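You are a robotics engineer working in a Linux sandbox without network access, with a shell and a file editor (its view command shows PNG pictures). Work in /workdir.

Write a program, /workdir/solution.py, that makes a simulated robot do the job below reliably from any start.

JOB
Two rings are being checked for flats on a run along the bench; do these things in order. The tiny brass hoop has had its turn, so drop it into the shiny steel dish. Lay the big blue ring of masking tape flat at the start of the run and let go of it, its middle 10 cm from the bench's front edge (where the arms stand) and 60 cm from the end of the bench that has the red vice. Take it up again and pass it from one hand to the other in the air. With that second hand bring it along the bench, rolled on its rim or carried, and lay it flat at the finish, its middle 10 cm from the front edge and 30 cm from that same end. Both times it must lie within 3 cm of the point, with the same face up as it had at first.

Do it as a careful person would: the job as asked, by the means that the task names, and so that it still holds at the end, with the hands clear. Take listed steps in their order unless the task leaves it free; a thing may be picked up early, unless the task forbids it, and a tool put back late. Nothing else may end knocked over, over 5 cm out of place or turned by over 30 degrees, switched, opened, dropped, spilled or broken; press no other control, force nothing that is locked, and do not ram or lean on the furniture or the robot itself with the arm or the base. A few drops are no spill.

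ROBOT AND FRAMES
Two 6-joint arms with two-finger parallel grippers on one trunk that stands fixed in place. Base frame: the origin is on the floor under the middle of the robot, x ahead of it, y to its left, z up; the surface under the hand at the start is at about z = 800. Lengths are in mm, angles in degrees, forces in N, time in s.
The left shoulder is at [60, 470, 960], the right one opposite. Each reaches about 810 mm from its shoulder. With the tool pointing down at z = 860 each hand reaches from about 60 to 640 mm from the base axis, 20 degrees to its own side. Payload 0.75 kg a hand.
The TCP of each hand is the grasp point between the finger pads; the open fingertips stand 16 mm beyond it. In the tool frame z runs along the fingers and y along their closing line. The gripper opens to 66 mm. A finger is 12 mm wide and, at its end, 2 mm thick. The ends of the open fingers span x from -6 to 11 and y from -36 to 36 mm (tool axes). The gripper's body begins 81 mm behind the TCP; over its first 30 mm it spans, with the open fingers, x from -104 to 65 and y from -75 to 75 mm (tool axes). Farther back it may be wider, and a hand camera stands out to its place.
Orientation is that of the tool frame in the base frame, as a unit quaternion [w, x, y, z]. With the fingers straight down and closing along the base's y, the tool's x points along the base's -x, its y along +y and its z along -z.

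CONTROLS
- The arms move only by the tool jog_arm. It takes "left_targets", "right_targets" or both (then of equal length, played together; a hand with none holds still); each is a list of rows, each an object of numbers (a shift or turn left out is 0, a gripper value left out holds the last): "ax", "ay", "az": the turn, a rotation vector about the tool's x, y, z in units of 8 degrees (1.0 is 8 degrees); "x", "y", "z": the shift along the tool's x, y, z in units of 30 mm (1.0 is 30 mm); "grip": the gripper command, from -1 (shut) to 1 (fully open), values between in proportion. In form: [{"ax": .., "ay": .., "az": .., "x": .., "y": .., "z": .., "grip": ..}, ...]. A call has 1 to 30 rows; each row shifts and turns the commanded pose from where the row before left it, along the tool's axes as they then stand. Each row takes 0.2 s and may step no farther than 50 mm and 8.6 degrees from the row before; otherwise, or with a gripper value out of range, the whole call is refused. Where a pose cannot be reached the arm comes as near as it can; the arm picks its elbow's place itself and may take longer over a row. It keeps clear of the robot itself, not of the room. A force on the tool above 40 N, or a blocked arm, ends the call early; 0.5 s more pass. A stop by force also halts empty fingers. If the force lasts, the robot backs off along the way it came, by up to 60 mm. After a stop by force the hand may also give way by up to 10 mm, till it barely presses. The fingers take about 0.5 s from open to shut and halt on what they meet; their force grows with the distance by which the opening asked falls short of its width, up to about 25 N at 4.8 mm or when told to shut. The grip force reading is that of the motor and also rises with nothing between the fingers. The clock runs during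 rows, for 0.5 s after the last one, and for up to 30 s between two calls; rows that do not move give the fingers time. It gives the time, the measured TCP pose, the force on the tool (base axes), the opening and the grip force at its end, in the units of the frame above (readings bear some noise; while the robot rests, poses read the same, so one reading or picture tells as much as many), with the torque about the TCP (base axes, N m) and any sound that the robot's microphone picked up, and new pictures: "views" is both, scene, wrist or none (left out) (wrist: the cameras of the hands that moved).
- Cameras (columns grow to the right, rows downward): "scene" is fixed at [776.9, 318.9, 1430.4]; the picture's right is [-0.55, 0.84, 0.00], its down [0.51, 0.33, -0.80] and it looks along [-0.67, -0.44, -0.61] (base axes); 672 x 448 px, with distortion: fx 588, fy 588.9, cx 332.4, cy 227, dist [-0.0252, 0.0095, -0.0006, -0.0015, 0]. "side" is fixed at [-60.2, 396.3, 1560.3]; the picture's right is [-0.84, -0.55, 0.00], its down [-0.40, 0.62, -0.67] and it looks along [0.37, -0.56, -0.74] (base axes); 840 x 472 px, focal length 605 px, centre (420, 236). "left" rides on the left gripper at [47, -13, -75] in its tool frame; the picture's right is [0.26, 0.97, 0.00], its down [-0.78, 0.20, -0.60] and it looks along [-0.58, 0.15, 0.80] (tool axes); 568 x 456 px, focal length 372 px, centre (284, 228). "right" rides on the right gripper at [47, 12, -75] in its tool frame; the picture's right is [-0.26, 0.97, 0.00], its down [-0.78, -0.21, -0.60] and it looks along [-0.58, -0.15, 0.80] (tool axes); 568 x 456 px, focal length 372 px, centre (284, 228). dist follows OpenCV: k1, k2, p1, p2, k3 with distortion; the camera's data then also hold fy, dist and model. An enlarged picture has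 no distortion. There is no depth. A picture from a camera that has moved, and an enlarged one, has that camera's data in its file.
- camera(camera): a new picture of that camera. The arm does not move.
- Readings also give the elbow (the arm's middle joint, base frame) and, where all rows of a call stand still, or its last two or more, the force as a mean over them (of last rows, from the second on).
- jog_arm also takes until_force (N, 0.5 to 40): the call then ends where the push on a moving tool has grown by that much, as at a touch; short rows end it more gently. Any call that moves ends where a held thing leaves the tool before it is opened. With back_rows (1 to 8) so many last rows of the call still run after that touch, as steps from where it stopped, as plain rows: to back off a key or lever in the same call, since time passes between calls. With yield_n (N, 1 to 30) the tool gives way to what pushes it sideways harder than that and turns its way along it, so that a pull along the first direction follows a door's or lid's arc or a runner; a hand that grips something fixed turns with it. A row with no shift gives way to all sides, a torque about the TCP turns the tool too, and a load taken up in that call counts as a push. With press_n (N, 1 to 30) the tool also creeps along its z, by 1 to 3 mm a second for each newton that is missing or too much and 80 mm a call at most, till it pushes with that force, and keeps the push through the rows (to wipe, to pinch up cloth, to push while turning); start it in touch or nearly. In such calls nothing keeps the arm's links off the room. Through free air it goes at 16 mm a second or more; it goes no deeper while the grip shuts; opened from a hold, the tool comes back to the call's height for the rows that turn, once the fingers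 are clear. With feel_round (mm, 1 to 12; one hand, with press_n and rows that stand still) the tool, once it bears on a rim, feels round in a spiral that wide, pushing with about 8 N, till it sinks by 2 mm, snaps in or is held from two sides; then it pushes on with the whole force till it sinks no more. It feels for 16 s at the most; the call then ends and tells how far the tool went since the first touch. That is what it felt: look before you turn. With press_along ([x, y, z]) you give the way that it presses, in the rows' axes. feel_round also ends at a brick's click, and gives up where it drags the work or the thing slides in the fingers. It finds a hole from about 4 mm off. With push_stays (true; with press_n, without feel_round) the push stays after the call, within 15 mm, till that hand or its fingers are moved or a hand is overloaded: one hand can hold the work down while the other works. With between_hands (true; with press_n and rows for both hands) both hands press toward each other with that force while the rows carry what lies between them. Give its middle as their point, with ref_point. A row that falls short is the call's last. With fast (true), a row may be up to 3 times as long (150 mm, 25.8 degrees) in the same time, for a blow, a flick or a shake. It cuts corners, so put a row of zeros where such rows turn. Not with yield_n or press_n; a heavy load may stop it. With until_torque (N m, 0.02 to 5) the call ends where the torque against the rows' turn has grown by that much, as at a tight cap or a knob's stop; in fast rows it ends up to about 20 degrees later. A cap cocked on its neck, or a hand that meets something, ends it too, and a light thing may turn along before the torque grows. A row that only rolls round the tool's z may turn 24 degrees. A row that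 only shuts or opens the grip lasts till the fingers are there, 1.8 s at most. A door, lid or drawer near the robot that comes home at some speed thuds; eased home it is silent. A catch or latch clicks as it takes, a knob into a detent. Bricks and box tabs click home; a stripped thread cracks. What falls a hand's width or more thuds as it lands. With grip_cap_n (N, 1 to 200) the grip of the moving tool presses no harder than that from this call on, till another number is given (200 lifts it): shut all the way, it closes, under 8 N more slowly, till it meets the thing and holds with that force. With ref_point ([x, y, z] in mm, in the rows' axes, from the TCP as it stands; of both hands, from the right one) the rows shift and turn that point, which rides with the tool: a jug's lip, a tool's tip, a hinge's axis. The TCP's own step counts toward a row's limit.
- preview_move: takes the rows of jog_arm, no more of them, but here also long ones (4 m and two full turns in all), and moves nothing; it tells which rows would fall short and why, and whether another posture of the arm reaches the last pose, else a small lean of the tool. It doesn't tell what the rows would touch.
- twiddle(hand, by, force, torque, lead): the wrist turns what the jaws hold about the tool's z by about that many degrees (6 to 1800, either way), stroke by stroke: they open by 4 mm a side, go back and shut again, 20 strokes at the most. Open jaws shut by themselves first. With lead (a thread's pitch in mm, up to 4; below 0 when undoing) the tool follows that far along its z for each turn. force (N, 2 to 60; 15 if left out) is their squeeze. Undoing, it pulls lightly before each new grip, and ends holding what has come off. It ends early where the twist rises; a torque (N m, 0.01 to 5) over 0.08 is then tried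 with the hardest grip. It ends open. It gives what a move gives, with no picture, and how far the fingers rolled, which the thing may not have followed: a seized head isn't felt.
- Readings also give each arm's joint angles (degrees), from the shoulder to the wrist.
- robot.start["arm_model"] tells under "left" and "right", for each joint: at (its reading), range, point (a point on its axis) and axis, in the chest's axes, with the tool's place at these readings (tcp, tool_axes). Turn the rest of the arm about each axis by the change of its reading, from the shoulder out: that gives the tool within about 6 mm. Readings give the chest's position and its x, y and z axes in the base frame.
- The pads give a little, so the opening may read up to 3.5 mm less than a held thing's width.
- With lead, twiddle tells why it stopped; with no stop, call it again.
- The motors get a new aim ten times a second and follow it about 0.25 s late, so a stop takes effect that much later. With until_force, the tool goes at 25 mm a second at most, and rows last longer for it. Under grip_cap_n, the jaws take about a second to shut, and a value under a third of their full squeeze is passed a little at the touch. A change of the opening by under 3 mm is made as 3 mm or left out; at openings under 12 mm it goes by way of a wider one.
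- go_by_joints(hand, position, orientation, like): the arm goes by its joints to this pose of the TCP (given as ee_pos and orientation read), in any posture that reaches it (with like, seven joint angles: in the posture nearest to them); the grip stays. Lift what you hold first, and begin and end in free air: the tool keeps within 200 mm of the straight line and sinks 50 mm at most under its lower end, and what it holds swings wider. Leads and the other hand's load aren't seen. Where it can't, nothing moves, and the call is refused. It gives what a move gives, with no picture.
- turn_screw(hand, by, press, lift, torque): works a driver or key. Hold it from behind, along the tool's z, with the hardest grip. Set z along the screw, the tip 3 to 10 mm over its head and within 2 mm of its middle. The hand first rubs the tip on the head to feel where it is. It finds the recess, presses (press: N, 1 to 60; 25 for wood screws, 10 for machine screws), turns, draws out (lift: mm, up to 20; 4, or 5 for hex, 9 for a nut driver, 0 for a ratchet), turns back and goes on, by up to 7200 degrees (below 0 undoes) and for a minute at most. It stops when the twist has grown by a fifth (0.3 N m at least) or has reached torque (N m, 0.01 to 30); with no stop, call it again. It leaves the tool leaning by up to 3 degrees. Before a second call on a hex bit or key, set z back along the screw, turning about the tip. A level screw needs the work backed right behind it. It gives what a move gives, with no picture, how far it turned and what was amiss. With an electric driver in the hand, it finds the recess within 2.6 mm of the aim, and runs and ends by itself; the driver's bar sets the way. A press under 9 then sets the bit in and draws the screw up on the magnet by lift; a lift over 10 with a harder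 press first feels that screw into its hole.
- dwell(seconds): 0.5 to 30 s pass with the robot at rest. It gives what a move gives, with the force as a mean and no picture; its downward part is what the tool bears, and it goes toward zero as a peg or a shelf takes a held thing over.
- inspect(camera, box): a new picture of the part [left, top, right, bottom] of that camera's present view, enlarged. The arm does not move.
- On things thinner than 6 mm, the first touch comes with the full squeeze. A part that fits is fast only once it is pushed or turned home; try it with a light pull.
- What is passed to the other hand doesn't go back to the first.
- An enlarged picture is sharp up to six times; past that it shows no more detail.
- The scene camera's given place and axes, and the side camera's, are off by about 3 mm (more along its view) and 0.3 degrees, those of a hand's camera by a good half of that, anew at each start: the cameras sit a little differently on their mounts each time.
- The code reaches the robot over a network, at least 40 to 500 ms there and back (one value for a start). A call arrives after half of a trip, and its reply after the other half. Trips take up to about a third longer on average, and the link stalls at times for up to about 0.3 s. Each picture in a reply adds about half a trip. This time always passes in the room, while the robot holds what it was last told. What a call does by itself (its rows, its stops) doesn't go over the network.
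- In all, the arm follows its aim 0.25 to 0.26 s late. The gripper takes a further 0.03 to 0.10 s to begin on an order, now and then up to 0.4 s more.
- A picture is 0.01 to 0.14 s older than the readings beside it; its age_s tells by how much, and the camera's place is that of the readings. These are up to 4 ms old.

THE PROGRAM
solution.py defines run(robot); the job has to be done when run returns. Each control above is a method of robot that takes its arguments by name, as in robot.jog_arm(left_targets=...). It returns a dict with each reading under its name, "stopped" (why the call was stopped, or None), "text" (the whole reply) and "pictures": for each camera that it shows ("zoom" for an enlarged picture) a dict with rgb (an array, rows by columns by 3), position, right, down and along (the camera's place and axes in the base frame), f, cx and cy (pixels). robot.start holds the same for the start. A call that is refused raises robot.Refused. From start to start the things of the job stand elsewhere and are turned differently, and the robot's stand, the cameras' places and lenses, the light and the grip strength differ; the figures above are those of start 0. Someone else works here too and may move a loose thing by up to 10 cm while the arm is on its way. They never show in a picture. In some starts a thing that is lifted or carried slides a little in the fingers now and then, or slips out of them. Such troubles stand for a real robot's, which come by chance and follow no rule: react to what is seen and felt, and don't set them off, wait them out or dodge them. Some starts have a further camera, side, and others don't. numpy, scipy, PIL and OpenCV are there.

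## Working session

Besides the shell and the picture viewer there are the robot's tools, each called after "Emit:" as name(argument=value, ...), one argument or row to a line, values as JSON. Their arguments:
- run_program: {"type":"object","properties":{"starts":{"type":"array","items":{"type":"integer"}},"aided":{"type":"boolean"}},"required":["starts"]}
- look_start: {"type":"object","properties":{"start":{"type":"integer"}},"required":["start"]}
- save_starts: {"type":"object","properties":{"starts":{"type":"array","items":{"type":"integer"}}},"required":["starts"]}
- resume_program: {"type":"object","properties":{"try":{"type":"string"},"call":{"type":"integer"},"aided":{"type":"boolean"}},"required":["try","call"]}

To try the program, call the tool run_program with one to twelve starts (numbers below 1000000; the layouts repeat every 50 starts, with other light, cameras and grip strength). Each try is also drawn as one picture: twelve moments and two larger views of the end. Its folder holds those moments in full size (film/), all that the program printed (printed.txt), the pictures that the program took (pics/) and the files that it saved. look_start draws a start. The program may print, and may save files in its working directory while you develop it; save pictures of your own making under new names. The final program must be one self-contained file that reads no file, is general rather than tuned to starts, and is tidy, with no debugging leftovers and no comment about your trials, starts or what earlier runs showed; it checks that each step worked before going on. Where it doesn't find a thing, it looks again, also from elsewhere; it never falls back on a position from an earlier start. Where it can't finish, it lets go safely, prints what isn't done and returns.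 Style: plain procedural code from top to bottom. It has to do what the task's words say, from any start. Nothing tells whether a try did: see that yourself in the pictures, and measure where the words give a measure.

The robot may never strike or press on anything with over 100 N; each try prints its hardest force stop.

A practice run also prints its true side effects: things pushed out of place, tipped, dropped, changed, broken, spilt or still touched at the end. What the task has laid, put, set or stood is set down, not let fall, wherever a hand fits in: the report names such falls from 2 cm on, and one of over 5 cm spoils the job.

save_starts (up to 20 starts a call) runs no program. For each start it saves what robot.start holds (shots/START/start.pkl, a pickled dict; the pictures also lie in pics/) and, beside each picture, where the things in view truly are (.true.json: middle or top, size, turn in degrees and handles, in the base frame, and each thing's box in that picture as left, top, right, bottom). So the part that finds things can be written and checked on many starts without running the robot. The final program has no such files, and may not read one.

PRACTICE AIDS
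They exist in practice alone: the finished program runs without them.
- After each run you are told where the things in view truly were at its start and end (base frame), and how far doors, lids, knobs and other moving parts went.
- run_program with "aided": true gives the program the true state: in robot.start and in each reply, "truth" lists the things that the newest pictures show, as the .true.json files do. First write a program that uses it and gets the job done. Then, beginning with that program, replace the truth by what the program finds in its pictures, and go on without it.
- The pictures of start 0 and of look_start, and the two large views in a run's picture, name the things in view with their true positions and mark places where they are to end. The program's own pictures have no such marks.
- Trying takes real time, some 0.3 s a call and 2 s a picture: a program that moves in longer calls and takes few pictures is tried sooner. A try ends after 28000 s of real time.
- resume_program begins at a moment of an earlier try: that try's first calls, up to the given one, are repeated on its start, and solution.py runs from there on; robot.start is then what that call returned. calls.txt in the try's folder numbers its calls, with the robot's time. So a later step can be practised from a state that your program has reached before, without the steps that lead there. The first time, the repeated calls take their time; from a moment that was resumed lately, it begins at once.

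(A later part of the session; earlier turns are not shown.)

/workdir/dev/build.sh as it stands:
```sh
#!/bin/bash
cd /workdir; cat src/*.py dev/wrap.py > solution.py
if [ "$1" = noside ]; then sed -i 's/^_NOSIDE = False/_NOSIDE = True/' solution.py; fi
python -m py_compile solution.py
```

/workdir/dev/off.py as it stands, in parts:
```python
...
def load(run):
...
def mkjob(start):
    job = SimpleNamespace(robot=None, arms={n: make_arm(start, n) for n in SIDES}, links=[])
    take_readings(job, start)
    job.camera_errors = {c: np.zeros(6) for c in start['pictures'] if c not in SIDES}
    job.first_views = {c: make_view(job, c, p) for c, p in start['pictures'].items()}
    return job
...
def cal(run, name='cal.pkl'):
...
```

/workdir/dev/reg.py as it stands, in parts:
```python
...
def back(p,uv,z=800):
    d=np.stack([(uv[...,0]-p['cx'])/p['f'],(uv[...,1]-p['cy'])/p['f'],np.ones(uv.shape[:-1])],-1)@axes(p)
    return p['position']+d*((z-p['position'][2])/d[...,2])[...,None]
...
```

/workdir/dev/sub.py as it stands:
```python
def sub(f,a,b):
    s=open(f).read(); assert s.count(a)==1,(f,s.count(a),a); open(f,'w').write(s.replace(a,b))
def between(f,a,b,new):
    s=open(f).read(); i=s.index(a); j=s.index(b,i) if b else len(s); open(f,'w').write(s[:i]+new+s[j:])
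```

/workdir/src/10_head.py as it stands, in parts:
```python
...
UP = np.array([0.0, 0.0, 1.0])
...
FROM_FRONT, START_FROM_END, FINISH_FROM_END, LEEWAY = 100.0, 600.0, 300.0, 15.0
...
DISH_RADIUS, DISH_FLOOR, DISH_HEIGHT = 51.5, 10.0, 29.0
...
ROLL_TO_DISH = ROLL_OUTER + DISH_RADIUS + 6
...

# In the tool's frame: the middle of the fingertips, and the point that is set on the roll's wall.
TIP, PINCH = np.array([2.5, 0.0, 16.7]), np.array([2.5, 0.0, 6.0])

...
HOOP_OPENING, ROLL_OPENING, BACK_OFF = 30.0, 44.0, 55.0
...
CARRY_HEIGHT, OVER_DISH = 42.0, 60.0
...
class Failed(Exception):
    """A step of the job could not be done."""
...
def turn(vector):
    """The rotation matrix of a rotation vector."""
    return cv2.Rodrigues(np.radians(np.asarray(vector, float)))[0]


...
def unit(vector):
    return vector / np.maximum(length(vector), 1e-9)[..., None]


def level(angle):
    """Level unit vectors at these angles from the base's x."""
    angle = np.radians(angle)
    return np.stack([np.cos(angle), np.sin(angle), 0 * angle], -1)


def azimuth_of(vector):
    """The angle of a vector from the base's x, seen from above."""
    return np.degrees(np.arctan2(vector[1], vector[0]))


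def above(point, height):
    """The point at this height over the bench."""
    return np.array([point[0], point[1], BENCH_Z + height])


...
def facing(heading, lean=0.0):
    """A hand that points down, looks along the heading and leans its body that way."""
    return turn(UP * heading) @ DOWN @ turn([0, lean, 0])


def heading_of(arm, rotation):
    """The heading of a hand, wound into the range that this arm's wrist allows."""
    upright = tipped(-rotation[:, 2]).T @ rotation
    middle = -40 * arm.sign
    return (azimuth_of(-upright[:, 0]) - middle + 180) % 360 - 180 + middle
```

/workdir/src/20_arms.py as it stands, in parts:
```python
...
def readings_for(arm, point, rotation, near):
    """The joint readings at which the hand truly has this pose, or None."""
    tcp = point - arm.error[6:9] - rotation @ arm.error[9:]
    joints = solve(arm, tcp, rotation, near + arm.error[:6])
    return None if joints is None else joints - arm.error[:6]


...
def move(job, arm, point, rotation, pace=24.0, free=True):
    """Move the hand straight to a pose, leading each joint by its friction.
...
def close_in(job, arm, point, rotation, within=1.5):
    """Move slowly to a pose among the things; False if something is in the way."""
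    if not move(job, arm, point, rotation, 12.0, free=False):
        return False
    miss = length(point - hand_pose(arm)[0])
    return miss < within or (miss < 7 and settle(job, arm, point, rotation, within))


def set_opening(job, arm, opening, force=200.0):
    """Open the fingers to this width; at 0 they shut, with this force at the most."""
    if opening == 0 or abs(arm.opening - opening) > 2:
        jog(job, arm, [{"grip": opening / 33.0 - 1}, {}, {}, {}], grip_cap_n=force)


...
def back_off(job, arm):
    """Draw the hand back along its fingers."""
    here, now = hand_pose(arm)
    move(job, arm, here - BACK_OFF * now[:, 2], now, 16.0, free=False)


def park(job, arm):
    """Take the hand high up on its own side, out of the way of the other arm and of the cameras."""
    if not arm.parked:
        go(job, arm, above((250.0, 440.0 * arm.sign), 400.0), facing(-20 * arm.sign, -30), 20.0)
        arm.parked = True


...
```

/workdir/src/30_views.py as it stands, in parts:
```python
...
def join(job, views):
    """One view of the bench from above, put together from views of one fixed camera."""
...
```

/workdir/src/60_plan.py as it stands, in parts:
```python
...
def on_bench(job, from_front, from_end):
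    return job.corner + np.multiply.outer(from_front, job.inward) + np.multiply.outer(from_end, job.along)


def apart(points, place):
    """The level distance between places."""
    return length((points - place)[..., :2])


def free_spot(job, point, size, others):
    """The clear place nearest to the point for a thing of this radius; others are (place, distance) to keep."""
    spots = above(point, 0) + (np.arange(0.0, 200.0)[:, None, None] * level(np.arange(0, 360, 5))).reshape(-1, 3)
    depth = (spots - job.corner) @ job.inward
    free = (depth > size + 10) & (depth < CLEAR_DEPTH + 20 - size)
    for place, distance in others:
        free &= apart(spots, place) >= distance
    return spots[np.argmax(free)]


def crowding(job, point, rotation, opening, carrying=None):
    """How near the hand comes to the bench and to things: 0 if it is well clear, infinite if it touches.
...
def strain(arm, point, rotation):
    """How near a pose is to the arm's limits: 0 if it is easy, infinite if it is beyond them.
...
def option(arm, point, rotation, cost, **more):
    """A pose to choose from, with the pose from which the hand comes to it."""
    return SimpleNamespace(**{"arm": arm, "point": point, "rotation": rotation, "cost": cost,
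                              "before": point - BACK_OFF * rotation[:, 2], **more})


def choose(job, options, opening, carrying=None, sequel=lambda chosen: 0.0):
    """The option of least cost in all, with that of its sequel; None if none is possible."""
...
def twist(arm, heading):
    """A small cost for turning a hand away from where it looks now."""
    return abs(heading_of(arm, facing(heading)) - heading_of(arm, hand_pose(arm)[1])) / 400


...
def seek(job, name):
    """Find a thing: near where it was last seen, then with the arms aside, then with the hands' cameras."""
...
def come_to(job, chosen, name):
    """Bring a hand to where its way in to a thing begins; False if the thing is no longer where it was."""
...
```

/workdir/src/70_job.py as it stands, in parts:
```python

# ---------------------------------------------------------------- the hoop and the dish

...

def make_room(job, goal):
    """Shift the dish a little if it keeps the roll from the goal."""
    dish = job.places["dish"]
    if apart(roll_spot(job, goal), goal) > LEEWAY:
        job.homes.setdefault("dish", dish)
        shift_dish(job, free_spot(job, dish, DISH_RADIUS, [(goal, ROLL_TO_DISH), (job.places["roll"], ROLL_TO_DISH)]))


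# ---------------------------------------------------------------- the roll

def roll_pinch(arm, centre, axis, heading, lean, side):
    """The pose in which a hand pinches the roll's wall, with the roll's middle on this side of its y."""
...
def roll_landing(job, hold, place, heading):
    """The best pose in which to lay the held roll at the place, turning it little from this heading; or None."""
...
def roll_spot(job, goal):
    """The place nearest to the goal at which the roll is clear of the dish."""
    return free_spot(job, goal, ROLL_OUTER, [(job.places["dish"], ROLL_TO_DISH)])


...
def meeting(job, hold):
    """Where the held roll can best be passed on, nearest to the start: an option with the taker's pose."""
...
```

```bash
cd /workdir && cat > /tmp/e.py <<'EOF'
exec(open('/workdir/dev/sub.py').read())
f='/workdir/src/70_job.py'
between(f,'def hoop_release(job, arm):','def hides_hoop','''def reaching(arm, place, turned, lean):
    """A hand that is turned this far from its arm's line to the place, and leans toward its shoulder."""
    azimuth = azimuth_of(place - arm.points[1])
    return turn(-lean * level(azimuth + 90)) @ facing(azimuth + turned)


def hoop_release(job, arm):
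    """The best pose in which this hand lets the hoop go inside the dish, or None."""
    dish = job.places["dish"]
    outward = level(azimuth_of(dish - arm.points[1]))
    options = []
    for turned in (0, -30, 30, -60, 60, -90, 90):
        for lean, short, height in ((0, 0, 6), (0, 12, 6), (12, 8, 7), (24, 8, 8), (35, 8, 9), (45, 14, 12)):
            rotation = reaching(arm, dish, turned, lean)
            point = above(dish - short * outward, DISH_FLOOR + height) - rotation @ TIP
            cost = lean / 40 + short / 100 + abs(turned) / 400
            options.append(option(arm, point, rotation, cost, before=point + (OVER_DISH - DISH_FLOOR - height) * UP))
    return choose(job, options, 24.0)


''')
between(f,'def shift_dish(job, place):','def make_room','''def dish_pull(job, place):
    """The best way to draw the dish to a place: the pose in its middle, with the point at the end; or None."""
    dish = job.places["dish"]
    way = unit(place - dish)
    options = []
    for arm, turned, lean in product(job.arms.values(), range(-90, 91, 30), (0, 12, 24, 35)):
        rotation = reaching(arm, dish, turned, lean)
        point = above(dish, DISH_FLOOR + 7 + lean / 20) - rotation @ TIP
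        # Fingers that lean the way they pull meet the rim sooner.
        to_wall = DISH_RADIUS - 10 + 12 * min(way @ rotation[:, 2], 0)
        cost = lean / 40 + twist(arm, heading_of(arm, rotation))
        options.append(option(arm, point, rotation, cost, end=point + place - dish + to_wall * way))
    return choose(job, options, 0.0, sequel=lambda pull: strain(pull.arm, pull.end, pull.rotation))


def shift_dish(job, place):
    """Draw the dish to a place, with shut fingers against the inside of its wall."""
    for _ in range(4):
        if apart(job.places["dish"], place) < 5:
            break
        pull = dish_pull(job, place)
        if pull is None:
            raise Failed(f"the dish cannot be drawn to {np.round(place[:2])}")
        arm = pull.arm
        if come_to(job, pull, "dish"):
            set_opening(job, arm, 0.0, 8.0)
            if close_in(job, arm, pull.point, pull.rotation):
                move(job, arm, pull.end, pull.rotation, 6.0, free=False)
                move(job, arm, pull.end - 20 * unit(pull.end - pull.point), pull.rotation, 12.0, free=False)
            back_off(job, arm)
            park(job, arm)
            seek(job, "dish")


''')
EOF
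grep -n "def hoop_release" -A16 src/70_job.py; python /tmp/e.py; cat dev/off.py
cat > dev/mc2.py <<'EOF'
# feasibility of shifting the dish off either goal and back
exec(open('/workdir/dev/off.py').read())
import builtins
print=lambda *a: None
P=builtins.print
job,V,T=cal('/workdir/runs/009_start4')
job.inward=np.array([1.,0,0]); job.along=np.array([0,-1.,0]); job.second,job.first=job.arms['left'],job.arms['right']
def elbow(o,pts):
    arm=o.arm; out=o.point-arm.points[1]; az=np.degrees(np.arctan2(out[1],out[0]))
    near=np.array([-arm.sign*az,25,90,0,60,arm.sign*(heading_of(arm,o.rotation)-az)])
    return round(min(readings_for(arm,p,o.rotation,near)[2] for p in pts))
lean=lambda o: round(np.degrees(np.arccos(-o.rotation[2,2])))
front=int(sys.argv[1])
for end in (400,450,500):
    job.corner=np.array([front,end,800.]); job.start,job.finish=(on_bench(job,100.,d) for d in (600.,300.))
    for gname,goal in (('start',job.start),('finish',job.finish)):
      for r in (15,50,90):
        row=[]
        for a in range(0,360,30):
            home=goal+r*level(a)
            if (home-job.corner)@job.inward<45: continue
            job.places={'dish':home,'roll':above(job.start+[100,-155,0],12.5)}
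            d=free_spot(job,home,DISH_RADIUS,[(goal,ROLL_TO_DISH),(job.places['roll'],ROLL_TO_DISH)])
            p=dish_pull(job,d); m=[]
            if p is None: m.append('NOPULL')
            elif elbow(p,(p.point,p.end,p.before))<46 or lean(p)>24: m.append('l%d e%d'%(lean(p),elbow(p,(p.point,p.end,p.before))))
            job.places={'dish':d,'roll':above(job.start,12.5)}
            options=[roll_pinch(job.first,job.places['roll'],UP,h,35,-1) for h in range(-180,180,15)]
            q=choose(job,options,ROLL_OPENING,'roll',lambda e: abs(heading_of(job.first,e.rotation)+90)/100)
            if q is None: m.append('NORETAKE')
            mt=meeting(job,roll_pinch(job.first,job.start,UP,-90,35,-1).hold)
            if mt is None: m.append('NOMEET')
            else:
                if apart(mt.place,d)<100: m.append('meetdish%d'%apart(mt.place,d))
                if roll_landing(job,mt.hold,roll_spot(job,job.finish),mt.heading) is None: m.append('NOLAND')
            job.places={'dish':d,'roll':above(job.finish,12.5)}
            b=free_spot(job,home,DISH_RADIUS,[(job.places['roll'],ROLL_TO_DISH)])
            if apart(b,d)>5:
                p=dish_pull(job,b)
                if p is None: m.append('NOBACK')
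                elif elbow(p,(p.point,p.end,p.before))<46 or lean(p)>24: m.append('back l%d e%d'%(lean(p),elbow(p,(p.point,p.end,p.before))))
            if m: row.append((a,m))
        if row: P(front,end,gname,r,row,flush=True)
EOF
for f in 190 240 290; do (timeout 550 python dev/mc2.py $f > /tmp/mc2_$f.txt 2>&1 &) ; done; sleep 120; cat /tmp/mc2_*.txt; pgrep -f mc2.py
```

```text
17:def hoop_release(job, arm):
18-    """The best pose in which this hand lets the hoop go inside the dish, or None."""
19-    dish = job.places["dish"]
20-    azimuth = azimuth_of(dish - arm.points[1])
21-    options = []
22-    for turned in (0, -30, 30, -60, 60, -90, 90):
23-        for lean, short, height in ((0, 0, 6), (0, 12, 6), (12, 8, 7), (24, 8, 8), (35, 8, 9), (45, 14, 12)):
24-            rotation = turn(-lean * level(azimuth + 90)) @ facing(azimuth + turned)
25-            point = above(dish - short * level(azimuth), DISH_FLOOR + height) - rotation @ TIP
26-            cost = lean / 40 + short / 100 + abs(turned) / 400
27-            options.append(option(arm, point, rotation, cost, before=point + (OVER_DISH - DISH_FLOOR - height) * UP))
28-    return choose(job, options, 24.0)
29-
30-
31-def hides_hoop(job, pinch):
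32-    """Whether the dish or the roll stands between the hoop and the camera of a hand in this pose."""
33-    hoop = job.places["hoop"]
import glob, json, pickle, sys, time, os
import cv2, numpy as np
np.set_printoptions(precision=1, suppress=True, linewidth=200)
for f in sorted(glob.glob('/workdir/src/*.py')): exec(compile(open(f).read(), f, 'exec'))
def load(run):
    log = pickle.load(open(run + '/log.pkl', 'rb'))
    files = sorted(glob.glob(run + '/pics/*.png'), key=lambda f: int(os.path.basename(f).split('_')[0]))
    first = [f for f in files if os.path.basename(f).startswith('000_')]; rest = [f for f in files if f not in first]
    rd = lambda f: cv2.imread(f)[..., ::-1].copy()
    if not os.path.exists(run + '/pics/000_scene.png'):
        need = sum(len(r.get('pictures') or {}) for n, k, r in log); rest = files[-need:]
        for c, p in log[0][2]['pictures'].items(): p['rgb'] = rd(rest.pop(0))
    else:
        for c, p in log[0][2]['pictures'].items(): p['rgb'] = rd(run + '/pics/000_%s.png' % c)
    for n, k, r in log[1:]:
        for c, p in (r.get('pictures') or {}).items():
            p['file'] = rest.pop(0); p['rgb'] = rd(p['file'])
    return log
def mkjob(start):
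    job = SimpleNamespace(robot=None, arms={n: make_arm(start, n) for n in SIDES}, links=[])
    take_readings(job, start)
    job.camera_errors = {c: np.zeros(6) for c in start['pictures'] if c not in SIDES}
    job.first_views = {c: make_view(job, c, p) for c, p in start['pictures'].items()}
    return job
def views_of(job, log):
    out = []
    for i, (n, k, r) in enumerate(log):
        if i == 0: continue
        if 'left_ee_pos' in r: take_readings(job, r)
        for c, p in (r.get('pictures') or {}).items():
            v = make_view(job, k.get('camera', c), p); v.file = p['file']; v.call = i; v.truth = r.get('truth'); out.append(v)
    return out
def truth_of(run):
    n = int(run.split('start')[-1].split('_')[0]) % 50; T = {}
    for f in glob.glob(f'/workdir/shots/{n}/pics/*.true.json'):
        for t in json.load(open(f))['things']: T[t['name']] = np.array(t.get('centre', t.get('top')))
    return T
def wr(f, im): cv2.imwrite(f, np.clip(np.nan_to_num(im), 0, 255).astype(np.uint8)[..., ::-1] if im.ndim == 3 else np.clip(np.nan_to_num(im), 0, 255).astype(np.uint8))
def cal(run, name='cal.pkl'):
    log = load(run); job = mkjob(log[0][2]); V = views_of(job, log); job.log = log
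    ce, ae, *mo = pickle.load(open(run + '/' + name, 'rb'))
    job.camera_errors = {c: ce[c] for c in ce}
    for h in ae:
        job.arms[h].error[:] = ae[h]
        if mo: job.arms[h].mount = mo[0][h]
        else: measure_mount(job.arms[h], [v for v in V if v.camera == h][:4])
    return job, V, truth_of(run)
RUNS = ['/workdir/runs/004_start5'] + sorted(glob.glob('/workdir/runs/005_*'))
Traceback (most recent call last):
  File "/workdir/dev/mc2.py", line 6, in <module>
    job,V,T=cal('/workdir/runs/009_start4')
            ~~~^^^^^^^^^^^^^^^^^^^^^^^^^^^^
  File "<string>", line 40, in cal
  File "<string>", line 12, in load
IndexError: pop from empty list
Traceback (most recent call last):
  File "/workdir/dev/mc2.py", line 6, in <module>
    job,V,T=cal('/workdir/runs/009_start4')
            ~~~^^^^^^^^^^^^^^^^^^^^^^^^^^^^
  File "<string>", line 40, in cal
  File "<string>", line 12, in load
IndexError: pop from empty list
Traceback (most recent call last):
  File "/workdir/dev/mc2.py", line 6, in <module>
    job,V,T=cal('/workdir/runs/009_start4')
            ~~~^^^^^^^^^^^^^^^^^^^^^^^^^^^^
  File "<string>", line 40, in cal
  File "<string>", line 12, in load
IndexError: pop from empty list
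```

```bash
cd /workdir && ls shots | head -3; python - <<'EOF'
s=open('/workdir/dev/mc2.py').read()
s=s.replace("job,V,T=cal('/workdir/runs/009_start4')","job=mkjob(pickle.load(open('/workdir/shots/0/start.pkl','rb')))")
open('/workdir/dev/mc2.py','w').write(s)
EOF
for f in 190 240 290; do timeout 500 python dev/mc2.py $f > /tmp/mc2_$f.txt 2>&1 & done; wait; cat /tmp/mc2_*.txt
```

```text
0
1
10
240 400 start 15 [(120, ['meetdish88']), (150, ['meetdish89']), (180, ['meetdish88'])]
240 400 start 50 [(120, ['meetdish89']), (150, ['meetdish87']), (180, ['meetdish89'])]
240 400 start 90 [(90, ['meetdish99']), (120, ['meetdish88'])]
290 400 start 15 [(90, ['meetdish89']), (120, ['meetdish95']), (150, ['meetdish92']), (180, ['meetdish96'])]
290 400 start 50 [(90, ['meetdish83']), (120, ['meetdish93']), (150, ['meetdish97']), (180, ['meetdish93'])]
290 400 start 90 [(90, ['meetdish81']), (120, ['meetdish98'])]
```

```bash
cd /workdir && cat > /tmp/c.py <<'EOF'
exec(open('/workdir/dev/off.py').read())
job=mkjob(pickle.load(open('/workdir/shots/0/start.pkl','rb')))
job.inward=np.array([1.,0,0]); job.along=np.array([0,-1.,0]); job.corner=np.array([290,450,800.])
job.places={'dish':above((429,-119),0),'roll':above((490,-305),12.5)}
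goal=on_bench(job,100.,600.)
d=free_spot(job,job.places['dish'],DISH_RADIUS,[(goal,ROLL_TO_DISH),(job.places['roll'],ROLL_TO_DISH)])
p=dish_pull(job,d); print(d,p.arm.name,p.point,p.end,p.cost,np.degrees(np.arccos(-p.rotation[2,2])))
for arm in job.arms.values():
    R=reaching(arm,d,0,0); print(arm.name,'upright strain at end',strain(arm,p.end+p.rotation@TIP-R@TIP,R))
EOF
python /tmp/c.py; cat dev/wrap.py; bash dev/build.sh
```

```text
[484.4 -87.  800. ] right [ 428.9 -122.1  834.2] [520.2 -69.4 834.2] 0.8555157238970095 11.999999999999988
left upright strain at end inf
right upright strain at end inf


# ---- development harness (not part of the final program)
import pickle as _pickle, time as _time, traceback as _tb, builtins as _b
_run = run
_W = [None]
def print(*a):
    with open('dbg.txt', 'a') as f:
        _b.print('%3d' % (len(_W[0].log) - 1), *[round(float(x), 2) if isinstance(x, (float, np.floating)) else x for x in a], file=f)
    if str(a[0]).startswith(('Stopped', '  [!]')): _b.print(len(_W[0].log) - 1, str(a)[:230])
class _Log:
    def __init__(s, robot):
        s._r = robot; s.start = robot.start; s.Refused = robot.Refused; s.log = [('start', {}, robot.start)]
    def __getattr__(s, name):
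        def call(**kw):
            r = getattr(s._r, name)(**kw); s.log.append((name, kw, r))
            extra = [l for l in r['text'].split('\n') if not l.startswith(('left_', 'right_', 'chest', 'clock', 'stops so far', 'left joints', 'right joints', 'taken')) and 'times; it has' not in l]
            if extra or r['stopped']: print('  [!]', r['stopped'], extra)
            return r
        return call
def run(robot):
    np.set_printoptions(precision=1, suppress=True, linewidth=200)
    w = _W[0] = _Log(robot); t = _time.process_time()
    try:
        _run(w)
    except Exception:
        _b.print(_tb.format_exc()[-900:])
    finally:
        for n, k, r in w.log:
            for p in (r.get('pictures') or {}).values(): p.pop('rgb', None)
        _pickle.dump(w.log, open('log.pkl', 'wb'))
        _b.print('cpu %.0f s' % (_time.process_time() - t))
_calibrate = calibrate
def calibrate(job):
    out = _calibrate(job)
    _pickle.dump((job.camera_errors, {h: a.error for h, a in job.arms.items()}, {h: a.mount for h, a in job.arms.items()}), open('cal.pkl', 'wb'))
    return out
_NOSIDE = False
_run2 = run
def run(robot):
    if _NOSIDE: robot.start['pictures'].pop('side', None)
    _run2(robot)
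```

Emit:
run_program(
  starts=[49,99,149],
  aided=true,
)

```text
start 49: the program ran to its end; ended at 528 s after 278 calls; force stops 0; side effects: none; picture: runs/035_start49/film.png
truly, at the start (base frame, mm): mast hoop middle [315.0, -42.0, 801.0], turned 88.0 degrees; parts dish top [429.0, -119.0, 810.0], turned -147.0 degrees; masking tape middle [490.0, -305.0, 812.0], turned 179.0 degrees; bench front strip top [420.0, -500.0, 800.0], turned -90.0 degrees; steel parts dish middle [429.0, -119.0, 815.0], turned -147.0 degrees; pin vice middle [621.0, -359.0, 810.0], turned -22.0 degrees; glue tube cap middle [636.0, -329.0, 810.0], turned -141.0 degrees; marker cap middle [655.0, -273.0, 807.0], turned 156.0 degrees; steel rule middle [661.0, -280.0, 803.0], turned 151.0 degrees; glue tube middle [648.0, -344.0, 807.0], turned -141.0 degrees; flat marker middle [707.0, -297.0, 807.0], turned 156.0 degrees
truly, at the end (base frame, mm): mast hoop middle [444.0, -110.0, 811.0], turned 136.0 degrees; parts dish top [430.0, -121.0, 810.0], turned -146.0 degrees; masking tape middle [392.0, 148.0, 812.0], turned -174.0 degrees; bench front strip top [420.0, -500.0, 800.0], turned -90.0 degrees
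truly, parts that move: vice knob turns from 0 (shut) to 2160 (open) degrees: 0 at the start, 0 to 0 on the way, 0 at the end; vice jaw slides from 0 (shut) to 18 (open) mm: 0 at the start, 0 to 0 on the way, 0 at the end; sanding disc turns from 0 (shut) to 360 (open) degrees: 0 at the start, 0 to 0 on the way, 0 at the end
117 ('  [!]', 'stopped in row 7 (right hand): the held thing left the tool; the commanded pose is now the measured one', ['stopped in row 7 (right hand): the held thing left the tool; the commanded pose is now the measured one'])
cpu 98 s

start 99: the program ran to its end; ended at 500 s after 254 calls; force stops 0; side effects: none; picture: runs/035_start99/film.png
truly, at the start (base frame, mm): mast hoop middle [315.0, -42.0, 801.0], turned 88.0 degrees; parts dish top [429.0, -119.0, 810.0], turned -147.0 degrees; masking tape middle [490.0, -305.0, 812.0], turned 179.0 degrees; bench front strip top [420.0, -500.0, 800.0], turned -90.0 degrees; steel parts dish middle [429.0, -119.0, 815.0], turned -147.0 degrees
truly, at the end (base frame, mm): mast hoop middle [438.0, -117.0, 811.0], turned 124.0 degrees; parts dish top [430.0, -123.0, 810.0], turned -154.0 degrees; masking tape middle [391.0, 146.0, 812.0], turned -156.0 degrees; bench front strip top [420.0, -500.0, 800.0], turned -90.0 degrees
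truly, parts that move: vice knob turns from 0 (shut) to 2160 (open) degrees: 0 at the start, 0 to 0 on the way, 0 at the end; vice jaw slides from 0 (shut) to 18 (open) mm: 0 at the start, 0 to 0 on the way, 0 at the end; sanding disc turns from 0 (shut) to 360 (open) degrees: 0 at the start, 0 to 0 on the way, 0 at the end
cpu 97 s

start 149: the program ran to its end; ended at 550 s after 247 calls; force stops 0; side effects: none; picture: runs/035_start149/film.png
truly, at the start (base frame, mm): mast hoop middle [315.0, -42.0, 801.0], turned 88.0 degrees; parts dish top [429.0, -119.0, 810.0], turned -147.0 degrees; masking tape middle [490.0, -305.0, 812.0], turned 179.0 degrees; bench front strip top [420.0, -500.0, 800.0], turned -90.0 degrees; steel parts dish middle [429.0, -119.0, 815.0], turned -147.0 degrees; pin vice middle [621.0, -359.0, 810.0], turned -22.0 degrees; glue tube cap middle [636.0, -329.0, 810.0], turned -141.0 degrees; marker cap middle [655.0, -274.0, 807.0], turned 156.0 degrees; glue tube middle [648.0, -344.0, 807.0], turned -141.0 degrees; steel rule middle [661.0, -280.0, 803.0], turned 151.0 degrees
truly, at the end (base frame, mm): mast hoop middle [431.0, -115.0, 811.0], turned 113.0 degrees; parts dish top [429.0, -119.0, 810.0], turned -153.0 degrees; masking tape middle [392.0, 146.0, 812.0], turned -158.0 degrees; bench front strip top [420.0, -500.0, 800.0], turned -90.0 degrees
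truly, parts that move: vice knob turns from 0 (shut) to 2160 (open) degrees: 0 at the start, 0 to 0 on the way, 0 at the end; vice jaw slides from 0 (shut) to 18 (open) mm: 0 at the start, 0 to 0 on the way, 0 at the end
cpu 97 s
```

```bash
cd /workdir && cat > dev/trace.py <<'EOF'
import pickle,sys,numpy as np
for run in sys.argv[1:]:
    log=pickle.load(open(run+'/log.pkl','rb')); print(run); last={}
    for i,(n,k,r) in enumerate(log):
        tr=r.get('truth')
        if not tr: continue
        things=tr['things'] if isinstance(tr,dict) and 'things' in tr else tr
        if isinstance(things,dict): things=[t for v in things.values() for t in (v['things'] if isinstance(v,dict) else v)]
        for t in things:
            if t['name'] in('masking tape','parts dish','mast hoop'):
                p=np.array(t.get('centre',t.get('top')))
                if t['name'] not in last or np.abs(p-last[t['name']]).max()>(3 if t['name']!='mast hoop' else 30):
                    last[t['name']]=p; print('  ',i,t['name'],p.round(), r.get('left_opening'),r.get('right_opening'))
EOF
python dev/trace.py runs/035_start49 runs/035_start99 runs/035_start149
```

```text
runs/035_start49
   0 mast hoop [315. -42. 801.] 66.0 66.0
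   0 parts dish [ 429. -119.  810.] 66.0 66.0
   0 masking tape [ 490. -305.  812.] 66.0 66.0
   56 mast hoop [313. -44. 853.] 66.0 11.9
   57 mast hoop [ 429. -120.  861.] 66.0 11.9
   61 mast hoop [ 431. -118.  820.] 66.0 11.9
   78 mast hoop [507. -74. 807.] 66.0 0.0
   78 parts dish [478. -91. 820.] 66.0 0.0
   80 parts dish [473. -94. 810.] 66.0 0.0
   96 parts dish [485. -88. 810.] 66.0 0.0
   117 masking tape [ 484. -308.  812.] 66.0 0.0
   134 masking tape [ 485. -309.  852.] 66.0 15.2
   141 masking tape [ 390. -152.  847.] 66.0 15.2
   148 masking tape [ 384. -151.  853.] 66.0 15.2
   155 masking tape [ 385. -150.  816.] 66.0 15.2
   159 masking tape [ 387. -151.  812.] 66.0 15.2
   176 masking tape [ 387. -156.  813.] 66.0 17.5
   177 masking tape [ 389. -155.  858.] 66.0 17.5
   182 masking tape [ 361. -111.  852.] 66.0 17.5
   220 masking tape [ 359. -127.  849.] 17.2 44.4
   225 masking tape [360. -50. 859.] 16.5 44.4
   229 masking tape [392. 150. 855.] 16.5 44.4
   236 masking tape [390. 151. 816.] 16.5 44.4
   243 masking tape [392. 148. 812.] 44.5 44.4
   260 mast hoop [ 445. -111.  813.] 44.5 0.0
   260 parts dish [ 430. -122.  811.] 44.5 0.0
runs/035_start99
   0 mast hoop [315. -42. 801.] 65.9 65.9
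   0 parts dish [ 429. -119.  810.] 65.9 65.9
   0 masking tape [ 490. -305.  812.] 65.9 65.9
   55 mast hoop [315. -42. 860.] 65.9 11.8
   56 mast hoop [ 430. -119.  861.] 65.9 11.8
   60 mast hoop [ 430. -118.  820.] 65.9 11.8
   78 mast hoop [481. -86. 816.] 65.9 0.0
   78 parts dish [479. -88. 815.] 65.9 0.0
   80 parts dish [477. -89. 810.] 65.9 0.0
   102 parts dish [479. -85. 810.] 65.9 0.0
   121 masking tape [ 487. -306.  848.] 65.9 15.5
   122 masking tape [ 489. -306.  855.] 65.9 15.5
   129 masking tape [ 388. -151.  852.] 65.9 15.5
   136 masking tape [ 389. -150.  818.] 65.9 15.5
   142 masking tape [ 388. -151.  813.] 65.9 15.5
   161 masking tape [ 388. -156.  813.] 65.9 17.4
   162 masking tape [ 388. -156.  852.] 65.9 17.4
   166 masking tape [ 360. -113.  852.] 65.9 17.4
   187 masking tape [ 359. -108.  852.] 17.8 44.0
   197 masking tape [ 352. -122.  850.] 17.8 44.0
   201 masking tape [351. -44. 848.] 17.8 44.0
   202 masking tape [352. -44. 853.] 17.8 44.0
   206 masking tape [390. 147. 858.] 17.8 44.0
   207 masking tape [391. 150. 854.] 17.8 44.0
   214 masking tape [389. 147. 818.] 17.8 44.0
   219 masking tape [391. 146. 813.] 17.8 44.0
   237 mast hoop [ 437. -117.  814.] 43.7 0.0
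   237 parts dish [ 429. -123.  812.] 43.7 0.0
runs/035_start149
   0 mast hoop [315. -42. 801.] 66.1 66.1
   0 parts dish [ 429. -119.  810.] 66.1 66.1
   0 masking tape [ 490. -305.  812.] 66.1 66.1
   55 mast hoop [315. -42. 859.] 66.1 11.9
   56 mast hoop [ 430. -116.  861.] 66.1 11.9
   60 mast hoop [ 432. -116.  821.] 66.1 11.9
   77 mast hoop [486. -86. 811.] 66.1 0.0
   77 parts dish [485. -89. 811.] 66.1 0.0
   97 masking tape [ 487. -306.  847.] 66.1 15.4
   98 masking tape [ 490. -306.  855.] 66.1 15.4
   105 masking tape [ 388. -151.  852.] 66.1 15.4
   112 masking tape [ 389. -150.  818.] 66.1 15.4
   116 masking tape [ 389. -151.  813.] 66.1 15.4
   133 masking tape [ 390. -157.  854.] 66.1 17.5
   137 masking tape [ 361. -110.  852.] 66.1 17.5
   160 masking tape [ 359. -106.  852.] 17.5 43.8
   170 masking tape [ 358. -127.  853.] 17.5 43.8
   174 masking tape [356. -50. 845.] 17.5 43.8
   175 masking tape [358. -47. 852.] 17.5 43.8
   179 masking tape [391. 149. 858.] 17.5 43.8
   187 masking tape [390. 148. 818.] 17.5 43.8
   192 masking tape [393. 146. 814.] 17.5 43.8
   212 mast hoop [ 436. -118.  813.] 44.4 0.0
   212 parts dish [ 433. -121.  812.] 44.4 0.0
   230 parts dish [ 429. -119.  810.] 44.4 0.0
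```

```bash
cd /workdir && cat > dev/trace2.py <<'EOF'
import pickle,sys,numpy as np,glob
for run in sys.argv[1:]:
    try: log=pickle.load(open(run+'/log.pkl','rb'))
    except Exception: continue
    last=None; out=[]
    for i,(n,k,r) in enumerate(log):
        tr=r.get('truth')
        if not tr: continue
        things=tr['things'] if isinstance(tr,dict) and 'things' in tr else tr
        if isinstance(things,dict): things=[t for v in things.values() for t in (v['things'] if isinstance(v,dict) else v)]
        for t in things:
            if t['name']=='parts dish':
                p=np.array(t.get('centre',t.get('top')))
                if last is None or np.abs(p-last).max()>0.9:
                    last=p; out.append('%d:%s'%(i,p.astype(int)))
    if len(out)>1: print(run,' '.join(out))
EOF
python dev/trace2.py runs/0[0-3]*; python - <<'EOF'
import pickle
log=pickle.load(open('/workdir/runs/035_start49/log.pkl','rb'))
for i in (76,77,78,79,80):
    n,k,r=log[i]; print(i,n,len(k.get('right_targets',[])),r['right_ee_pos'],r['right_wrist_force'])
    tr=r['truth']; things=tr['things'] if isinstance(tr,dict) and 'things' in tr else tr
    if isinstance(things,dict): things=[t for v in things.values() for t in (v['things'] if isinstance(v,dict) else v)]
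    for t in things:
        if 'dish' in t['name']: print('    ',t)
EOF
```

```text
runs/007_start0 0:[388 -31 810] 71:[387 -31 810]
runs/008_start19 0:[333 -61 810] 161:[334 -43 816] 162:[333 -45 810] 177:[335 -37 812] 178:[334 -40 810] 267:[334 -36 810]
runs/009_start19 0:[333 -61 810] 73:[333 -41 815] 74:[334 -43 810] 87:[335 -38 812] 88:[336 -39 810]
runs/009_start4 0:[422   0 810] 161:[444  19 810]
runs/010_start16 0:[413  73 810] 131:[345 140 810] 164:[353  92 810]
runs/013_start50 0:[388 -31 810] 88:[334 -96 810] 89:[ 325 -107  811] 90:[ 326 -107  810] 108:[368 -68 810] 242:[ 325 -108  810]
runs/015_start66 0:[413  73 810] 165:[412  73 810]
runs/015_start69 0:[333 -61 810] 75:[339 -43 815] 76:[338 -45 810] 94:[339 -38 812] 95:[339 -38 810]
runs/016_start64 0:[447 -85 810] 144:[447 -86 810] 164:[447 -85 810] 165:[447 -86 810]
runs/025_start36 0:[ 415 -108  810] 73:[422 -95 812] 74:[422 -96 810] 93:[419 -94 810]
runs/025_start39 0:[277 -59 810] 73:[283 -43 815] 74:[283 -45 810] 92:[284 -41 811] 93:[283 -41 810] 109:[283 -39 810]
runs/025_start87 0:[317 -70 810] 70:[328 -48 815] 71:[327 -50 810] 86:[330 -45 812] 87:[330 -46 810]
runs/028_start38 0:[480 -14 810] 65:[476 -18 810]
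runs/030_start133 0:[472  67 810] 94:[473  66 810] 143:[471  63 810] 161:[465  60 822] 167:[472  62 810]
runs/031_start116 0:[413  73 810] 81:[407  88 810] 82:[407  89 810]
runs/031_start122 0:[495 -28 810] 77:[511 -11 810] 78:[511 -10 810] 132:[524   8 810]
runs/031_start127 0:[399   2 810] 133:[417  14 810]
runs/032_start136 0:[ 415 -108  810] 181:[ 415 -108  811] 182:[ 415 -108  810] 183:[ 415 -109  810]
runs/033_start104 0:[422   0 810] 88:[443 -11 810]
runs/033_start119 0:[333 -61 810] 77:[331 -38 810]
runs/033_start133 0:[472  67 810] 72:[491  59 810]
runs/033_start139 0:[277 -59 810] 106:[277 -83 810] 139:[264 -46 819] 140:[265 -51 810] 156:[270 -40 813] 157:[270 -41 810]
runs/035_start149 0:[ 429 -119  810] 77:[485 -89 811] 78:[485 -89 810] 79:[483 -89 810] 212:[ 433 -121  812] 213:[ 434 -121  810] 230:[ 429 -119  810]
runs/035_start49 0:[ 429 -119  810] 78:[478 -91 820] 80:[473 -94 810] 96:[485 -88 810] 260:[ 430 -122  811] 261:[ 430 -121  811] 262:[ 430 -121  810]
runs/035_start99 0:[ 429 -119  810] 78:[479 -88 815] 80:[477 -89 810] 81:[476 -89 810] 102:[479 -85 810] 103:[479 -84 810] 237:[ 429 -123  812] 238:[ 430 -123  810]
76 jog_arm 4 [429.3, -123.9, 836.9] [-13.6, -11.7, 0.4]
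     {'name': 'parts dish', 'top': [429.0, -119.0, 810.0], 'size': [66.0, 66.0], 'yaw': -147.0}
     {'name': 'steel parts dish', 'centre': [429.0, -119.0, 815.0], 'size': [105.0, 102.0, 29.0], 'yaw': -147.0, 'tilt': 0, 'foot_top_z': [800.0, 829.0]}
77 jog_arm 4 [429.5, -122.7, 837.2] [2.0, -0.1, 4.2]
     {'name': 'parts dish', 'top': [429.0, -119.0, 810.0], 'size': [66.0, 66.0], 'yaw': -147.0}
     {'name': 'steel parts dish', 'centre': [429.0, -119.0, 815.0], 'size': [105.0, 102.0, 29.0], 'yaw': -147.0, 'tilt': 0, 'foot_top_z': [800.0, 829.0]}
78 jog_arm 30 [518.7, -69.8, 834.6] [-24.9, -19.8, 0.5]
     {'name': 'parts dish', 'top': [478.0, -91.0, 820.0], 'size': [66.0, 66.0], 'yaw': -153.0}
     {'name': 'steel parts dish', 'centre': [479.0, -90.0, 825.0], 'size': [105.0, 102.0, 29.0], 'yaw': -153.0, 'tilt': 22, 'foot_top_z': [789.0, 860.0]}
79 jog_arm 1 [518.7, -69.8, 834.6] [-23.7, -20.4, 1.3]
     {'name': 'parts dish', 'top': [478.0, -91.0, 820.0], 'size': [66.0, 66.0], 'yaw': -153.0}
     {'name': 'steel parts dish', 'centre': [479.0, -90.0, 825.0], 'size': [105.0, 102.0, 29.0], 'yaw': -153.0, 'tilt': 22, 'foot_top_z': [789.0, 860.0]}
80 jog_arm 6 [501.9, -81.1, 830.0] [23.5, 19.8, -3.9]
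     {'name': 'parts dish', 'top': [473.0, -94.0, 810.0], 'size': [66.0, 66.0], 'yaw': -153.0}
     {'name': 'steel parts dish', 'centre': [473.0, -94.0, 815.0], 'size': [105.0, 102.0, 29.0], 'yaw': -153.0, 'tilt': 0, 'foot_top_z': [800.0, 829.0]}
```

```bash
cd /workdir && cp src/70_job.py dev/70_job_pull.py && cat > /tmp/e.py <<'EOF'
exec(open('/workdir/dev/sub.py').read())
f='/workdir/src/70_job.py'
old=open('/workdir/dev/final_v3.py').read()
between(f,'def reaching(','def hides_hoop',old[old.index('def hoop_release(job, arm):'):old.index('def hides_hoop')])
between(f,'def dish_pull(job, place):','def make_room','''def dish_push(job, place):
    """The best way to push the dish to a place: a pose behind it, with the point where the push ends; or None."""
    dish = job.places["dish"]
    way = unit(place - dish)
    options = []
    for arm, turned, lean in product(job.arms.values(), (0, 180), (0, -12, -24, -35)):
        rotation = facing(azimuth_of(way) + turned, lean)
        touch = above(dish - (DISH_RADIUS + 3) * way, DISH_HEIGHT) - rotation @ PUSHING
        options.append(option(arm, touch - 14 * way, rotation, abs(lean) / 40, end=touch + place - dish))
    return choose(job, options, ROLL_OPENING, sequel=lambda push: strain(push.arm, push.end, push.rotation))


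def shift_dish(job, place):
    """Push the dish to a place, with both open fingers against its rim."""
    for _ in range(4):
        if apart(job.places["dish"], place) < 5:
            break
        push = dish_push(job, place)
        if push is None:
            raise Failed(f"the dish cannot be pushed to {np.round(place[:2])}")
        arm = push.arm
        if come_to(job, push, "dish"):
            set_opening(job, arm, ROLL_OPENING)
            if close_in(job, arm, push.point, push.rotation):
                move(job, arm, push.end, push.rotation, 6.0, free=False)
                move(job, arm, push.end - 12 * unit(push.end - push.point), push.rotation, 12.0, free=False)
            back_off(job, arm)
            park(job, arm)
            seek(job, "dish")


''')
sub('/workdir/src/10_head.py','''# In the tool's frame: the middle of the fingertips, and the point that is set on the roll's wall.
TIP, PINCH = np.array([2.5, 0.0, 16.7]), np.array([2.5, 0.0, 6.0])''','''# In the tool's frame: the middle of the fingertips, and the points that are set on the roll's wall and the dish's rim.
TIP, PINCH, PUSHING = np.array([2.5, 0.0, 16.7]), np.array([2.5, 0.0, 6.0]), np.array([2.5, 0.0, 1.0])''')
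EOF
python /tmp/e.py; sed -i 's/dish_pull/dish_push/g' dev/mc2.py; for f in 190 240 290; do timeout 500 python dev/mc2.py $f > /tmp/mc2_$f.txt 2>&1 & done; wait; cat /tmp/mc2_*.txt | sed "s/'meetdish[0-9]*'//g; s/([0-9]*, \[\]),\? \?//g" | grep -v '\[\]$'
```

```text
190 500 start 15 [(60, ['back l12 e45'])]
290 500 start 15 [(0, ['NOBACK']), (30, ['back l24 e39']), (60, ['back l35 e53'])]
290 500 start 50 [(0, ['NOBACK']), (30, ['back l35 e55']), (60, ['back l35 e53'])]
290 500 start 90 [(0, ['NOBACK']), (30, ['back l35 e53']), (60, ['back l35 e54'])]
```

```bash
cd /workdir && cat > /tmp/c.py <<'EOF'
exec(open('/workdir/dev/off.py').read())
job=mkjob(pickle.load(open('/workdir/shots/0/start.pkl','rb')))
job.inward=np.array([1.,0,0]); job.along=np.array([0,-1.,0]); job.corner=np.array([290,500,800.])
goal=on_bench(job,100.,600.)
for a in (-20,-10,0,10,20,30):
  dish=goal+113.3*level(a); place=goal+50*level(a)
  job.places={'dish':dish,'roll':above((390,200),12.5)}
  way=unit(place-dish); arm=job.arms['right']; row=[]
  for lean in (0,-12,-24,-30,-35,-45):
    rotation = facing(azimuth_of(way) + 180, lean)
    touch = above(dish - (DISH_RADIUS + 3) * way, DISH_HEIGHT) - rotation @ PUSHING
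    o=option(arm,touch-14*way,rotation,0)
    row.append((lean,round(float(crowding(job,o.point,rotation,44.)),1),round(float(strain(arm,o.point,rotation)),1)))
  print(a,row)
EOF
python /tmp/c.py
```

```text
-20 [(0, 2.0, 5.2), (-12, 1.9, 0.4), (-24, 2.7, 0.2), (-30, 2.8, 0.2), (-35, 2.8, 0.1), (-45, 3.2, 0.1)]
-10 [(0, 2.5, inf), (-12, 2.8, 2.8), (-24, inf, 0.3), (-30, inf, 0.2), (-35, inf, 0.2), (-45, inf, 0.2)]
0 [(0, 2.2, inf), (-12, 2.2, inf), (-24, 3.2, 0.5), (-30, inf, 0.3), (-35, inf, 0.3), (-45, inf, 0.2)]
10 [(0, 2.5, inf), (-12, 2.8, inf), (-24, inf, 1.7), (-30, inf, 0.4), (-35, inf, 0.3), (-45, inf, 0.2)]
20 [(0, 2.0, inf), (-12, 1.9, inf), (-24, 2.7, 3.9), (-30, 2.8, 0.6), (-35, 2.8, 0.4), (-45, 3.2, 0.3)]
30 [(0, 1.5, inf), (-12, 1.9, inf), (-24, 2.7, 6.9), (-30, 2.8, 1.0), (-35, 2.8, 0.4), (-45, 2.8, 0.5)]
```

```bash
cd /workdir && cat > /tmp/e.py <<'EOF'
exec(open('/workdir/dev/sub.py').read())
import glob
f=[g for g in glob.glob('/workdir/src/*.py') if 'def free_spot' in open(g).read()][0]
sub(f,'''def free_spot(job, point, size, others):
    """The clear place nearest to the point for a thing of this radius; others are (place, distance) to keep."""''',
'''def free_spot(job, point, size, others, behind=0.0):
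    """The clear place nearest to the point for a thing of this radius, with this much room behind it.

    The others are pairs of a place and the distance to keep from it.
    """''')
sub(f,'CLEAR_DEPTH + 20 - size)','CLEAR_DEPTH + 20 - size - behind)')
f='/workdir/src/70_job.py'
between(f,'def make_room','# ------','''def make_room(job, goal):
    """Shift the dish if it keeps the roll from the goal, to where the fingers can push it back."""
    dish = job.places["dish"]
    if apart(roll_spot(job, goal), goal) > LEEWAY:
        job.homes.setdefault("dish", dish)
        others = [(goal, ROLL_TO_DISH), (job.places["roll"], ROLL_TO_DISH)]
        shift_dish(job, free_spot(job, dish, DISH_RADIUS, others, 42.0))


''')
EOF
python /tmp/e.py; sed -i "s/(job.places\['roll'\],ROLL_TO_DISH)\])\$/&/; s/d=free_spot(job,home,DISH_RADIUS,\[(goal,ROLL_TO_DISH),(job.places\['roll'\],ROLL_TO_DISH)\])/d=free_spot(job,home,DISH_RADIUS,[(goal,ROLL_TO_DISH),(job.places['roll'],ROLL_TO_DISH)],42.)/; s/range(0,360,30)/range(5,360,15)/" dev/mc2.py; grep -n "free_spot" dev/mc2.py; for f in 190 240 290; do timeout 550 python dev/mc2.py $f > /tmp/mc2_$f.txt 2>&1 & done; wait; cat /tmp/mc2_*.txt | sed "s/'meetdish[0-9]*'//g; s/([0-9]*, \[\]),\? \?//g" | grep -v '\[\]$'
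```

```text
23:            d=free_spot(job,home,DISH_RADIUS,[(goal,ROLL_TO_DISH),(job.places['roll'],ROLL_TO_DISH)],42.)
37:            b=free_spot(job,home,DISH_RADIUS,[(job.places['roll'],ROLL_TO_DISH)])
190 400 start 90 [(335, ['NOPULL'])]
190 450 start 90 [(335, ['NOPULL'])]
190 500 start 90 [(335, ['NOPULL'])]
240 400 start 90 [(335, ['NOPULL'])]
240 450 start 90 [(335, ['NOPULL'])]
240 500 start 90 [(335, ['NOPULL'])]
290 400 start 90 [(335, ['NOPULL'])]
290 400 finish 15 [(350, ['back l35 e54'])]
290 400 finish 50 [(350, ['back l35 e55'])]
290 400 finish 90 [(350, ['back l35 e59'])]
290 450 start 90 [(335, ['NOPULL'])]
290 500 start 15 [(5, ['back l35 e54']), (20, ['back l35 e54']), (35, ['back l35 e54']), (50, ['back l35 e54']), (65, ['back l35 e53']), (80, ['back l35 e50']), (335, ['back l35 e54']), (350, ['back l35 e54'])]
290 500 start 50 [(5, ['back l35 e54']), (20, ['back l35 e55']), (35, ['back l35 e54']), (50, ['back l35 e53']), (65, ['back l35 e54']), (335, ['back l35 e54']), (350, ['back l35 e54'])]
290 500 start 90 [(5, ['back l35 e49']), (20, ['back l35 e52']), (35, ['back l35 e53']), (50, ['back l35 e53']), (65, ['back l35 e55']), (335, ['NOPULL', 'back l35 e48']), (350, ['back l35 e49'])]
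```

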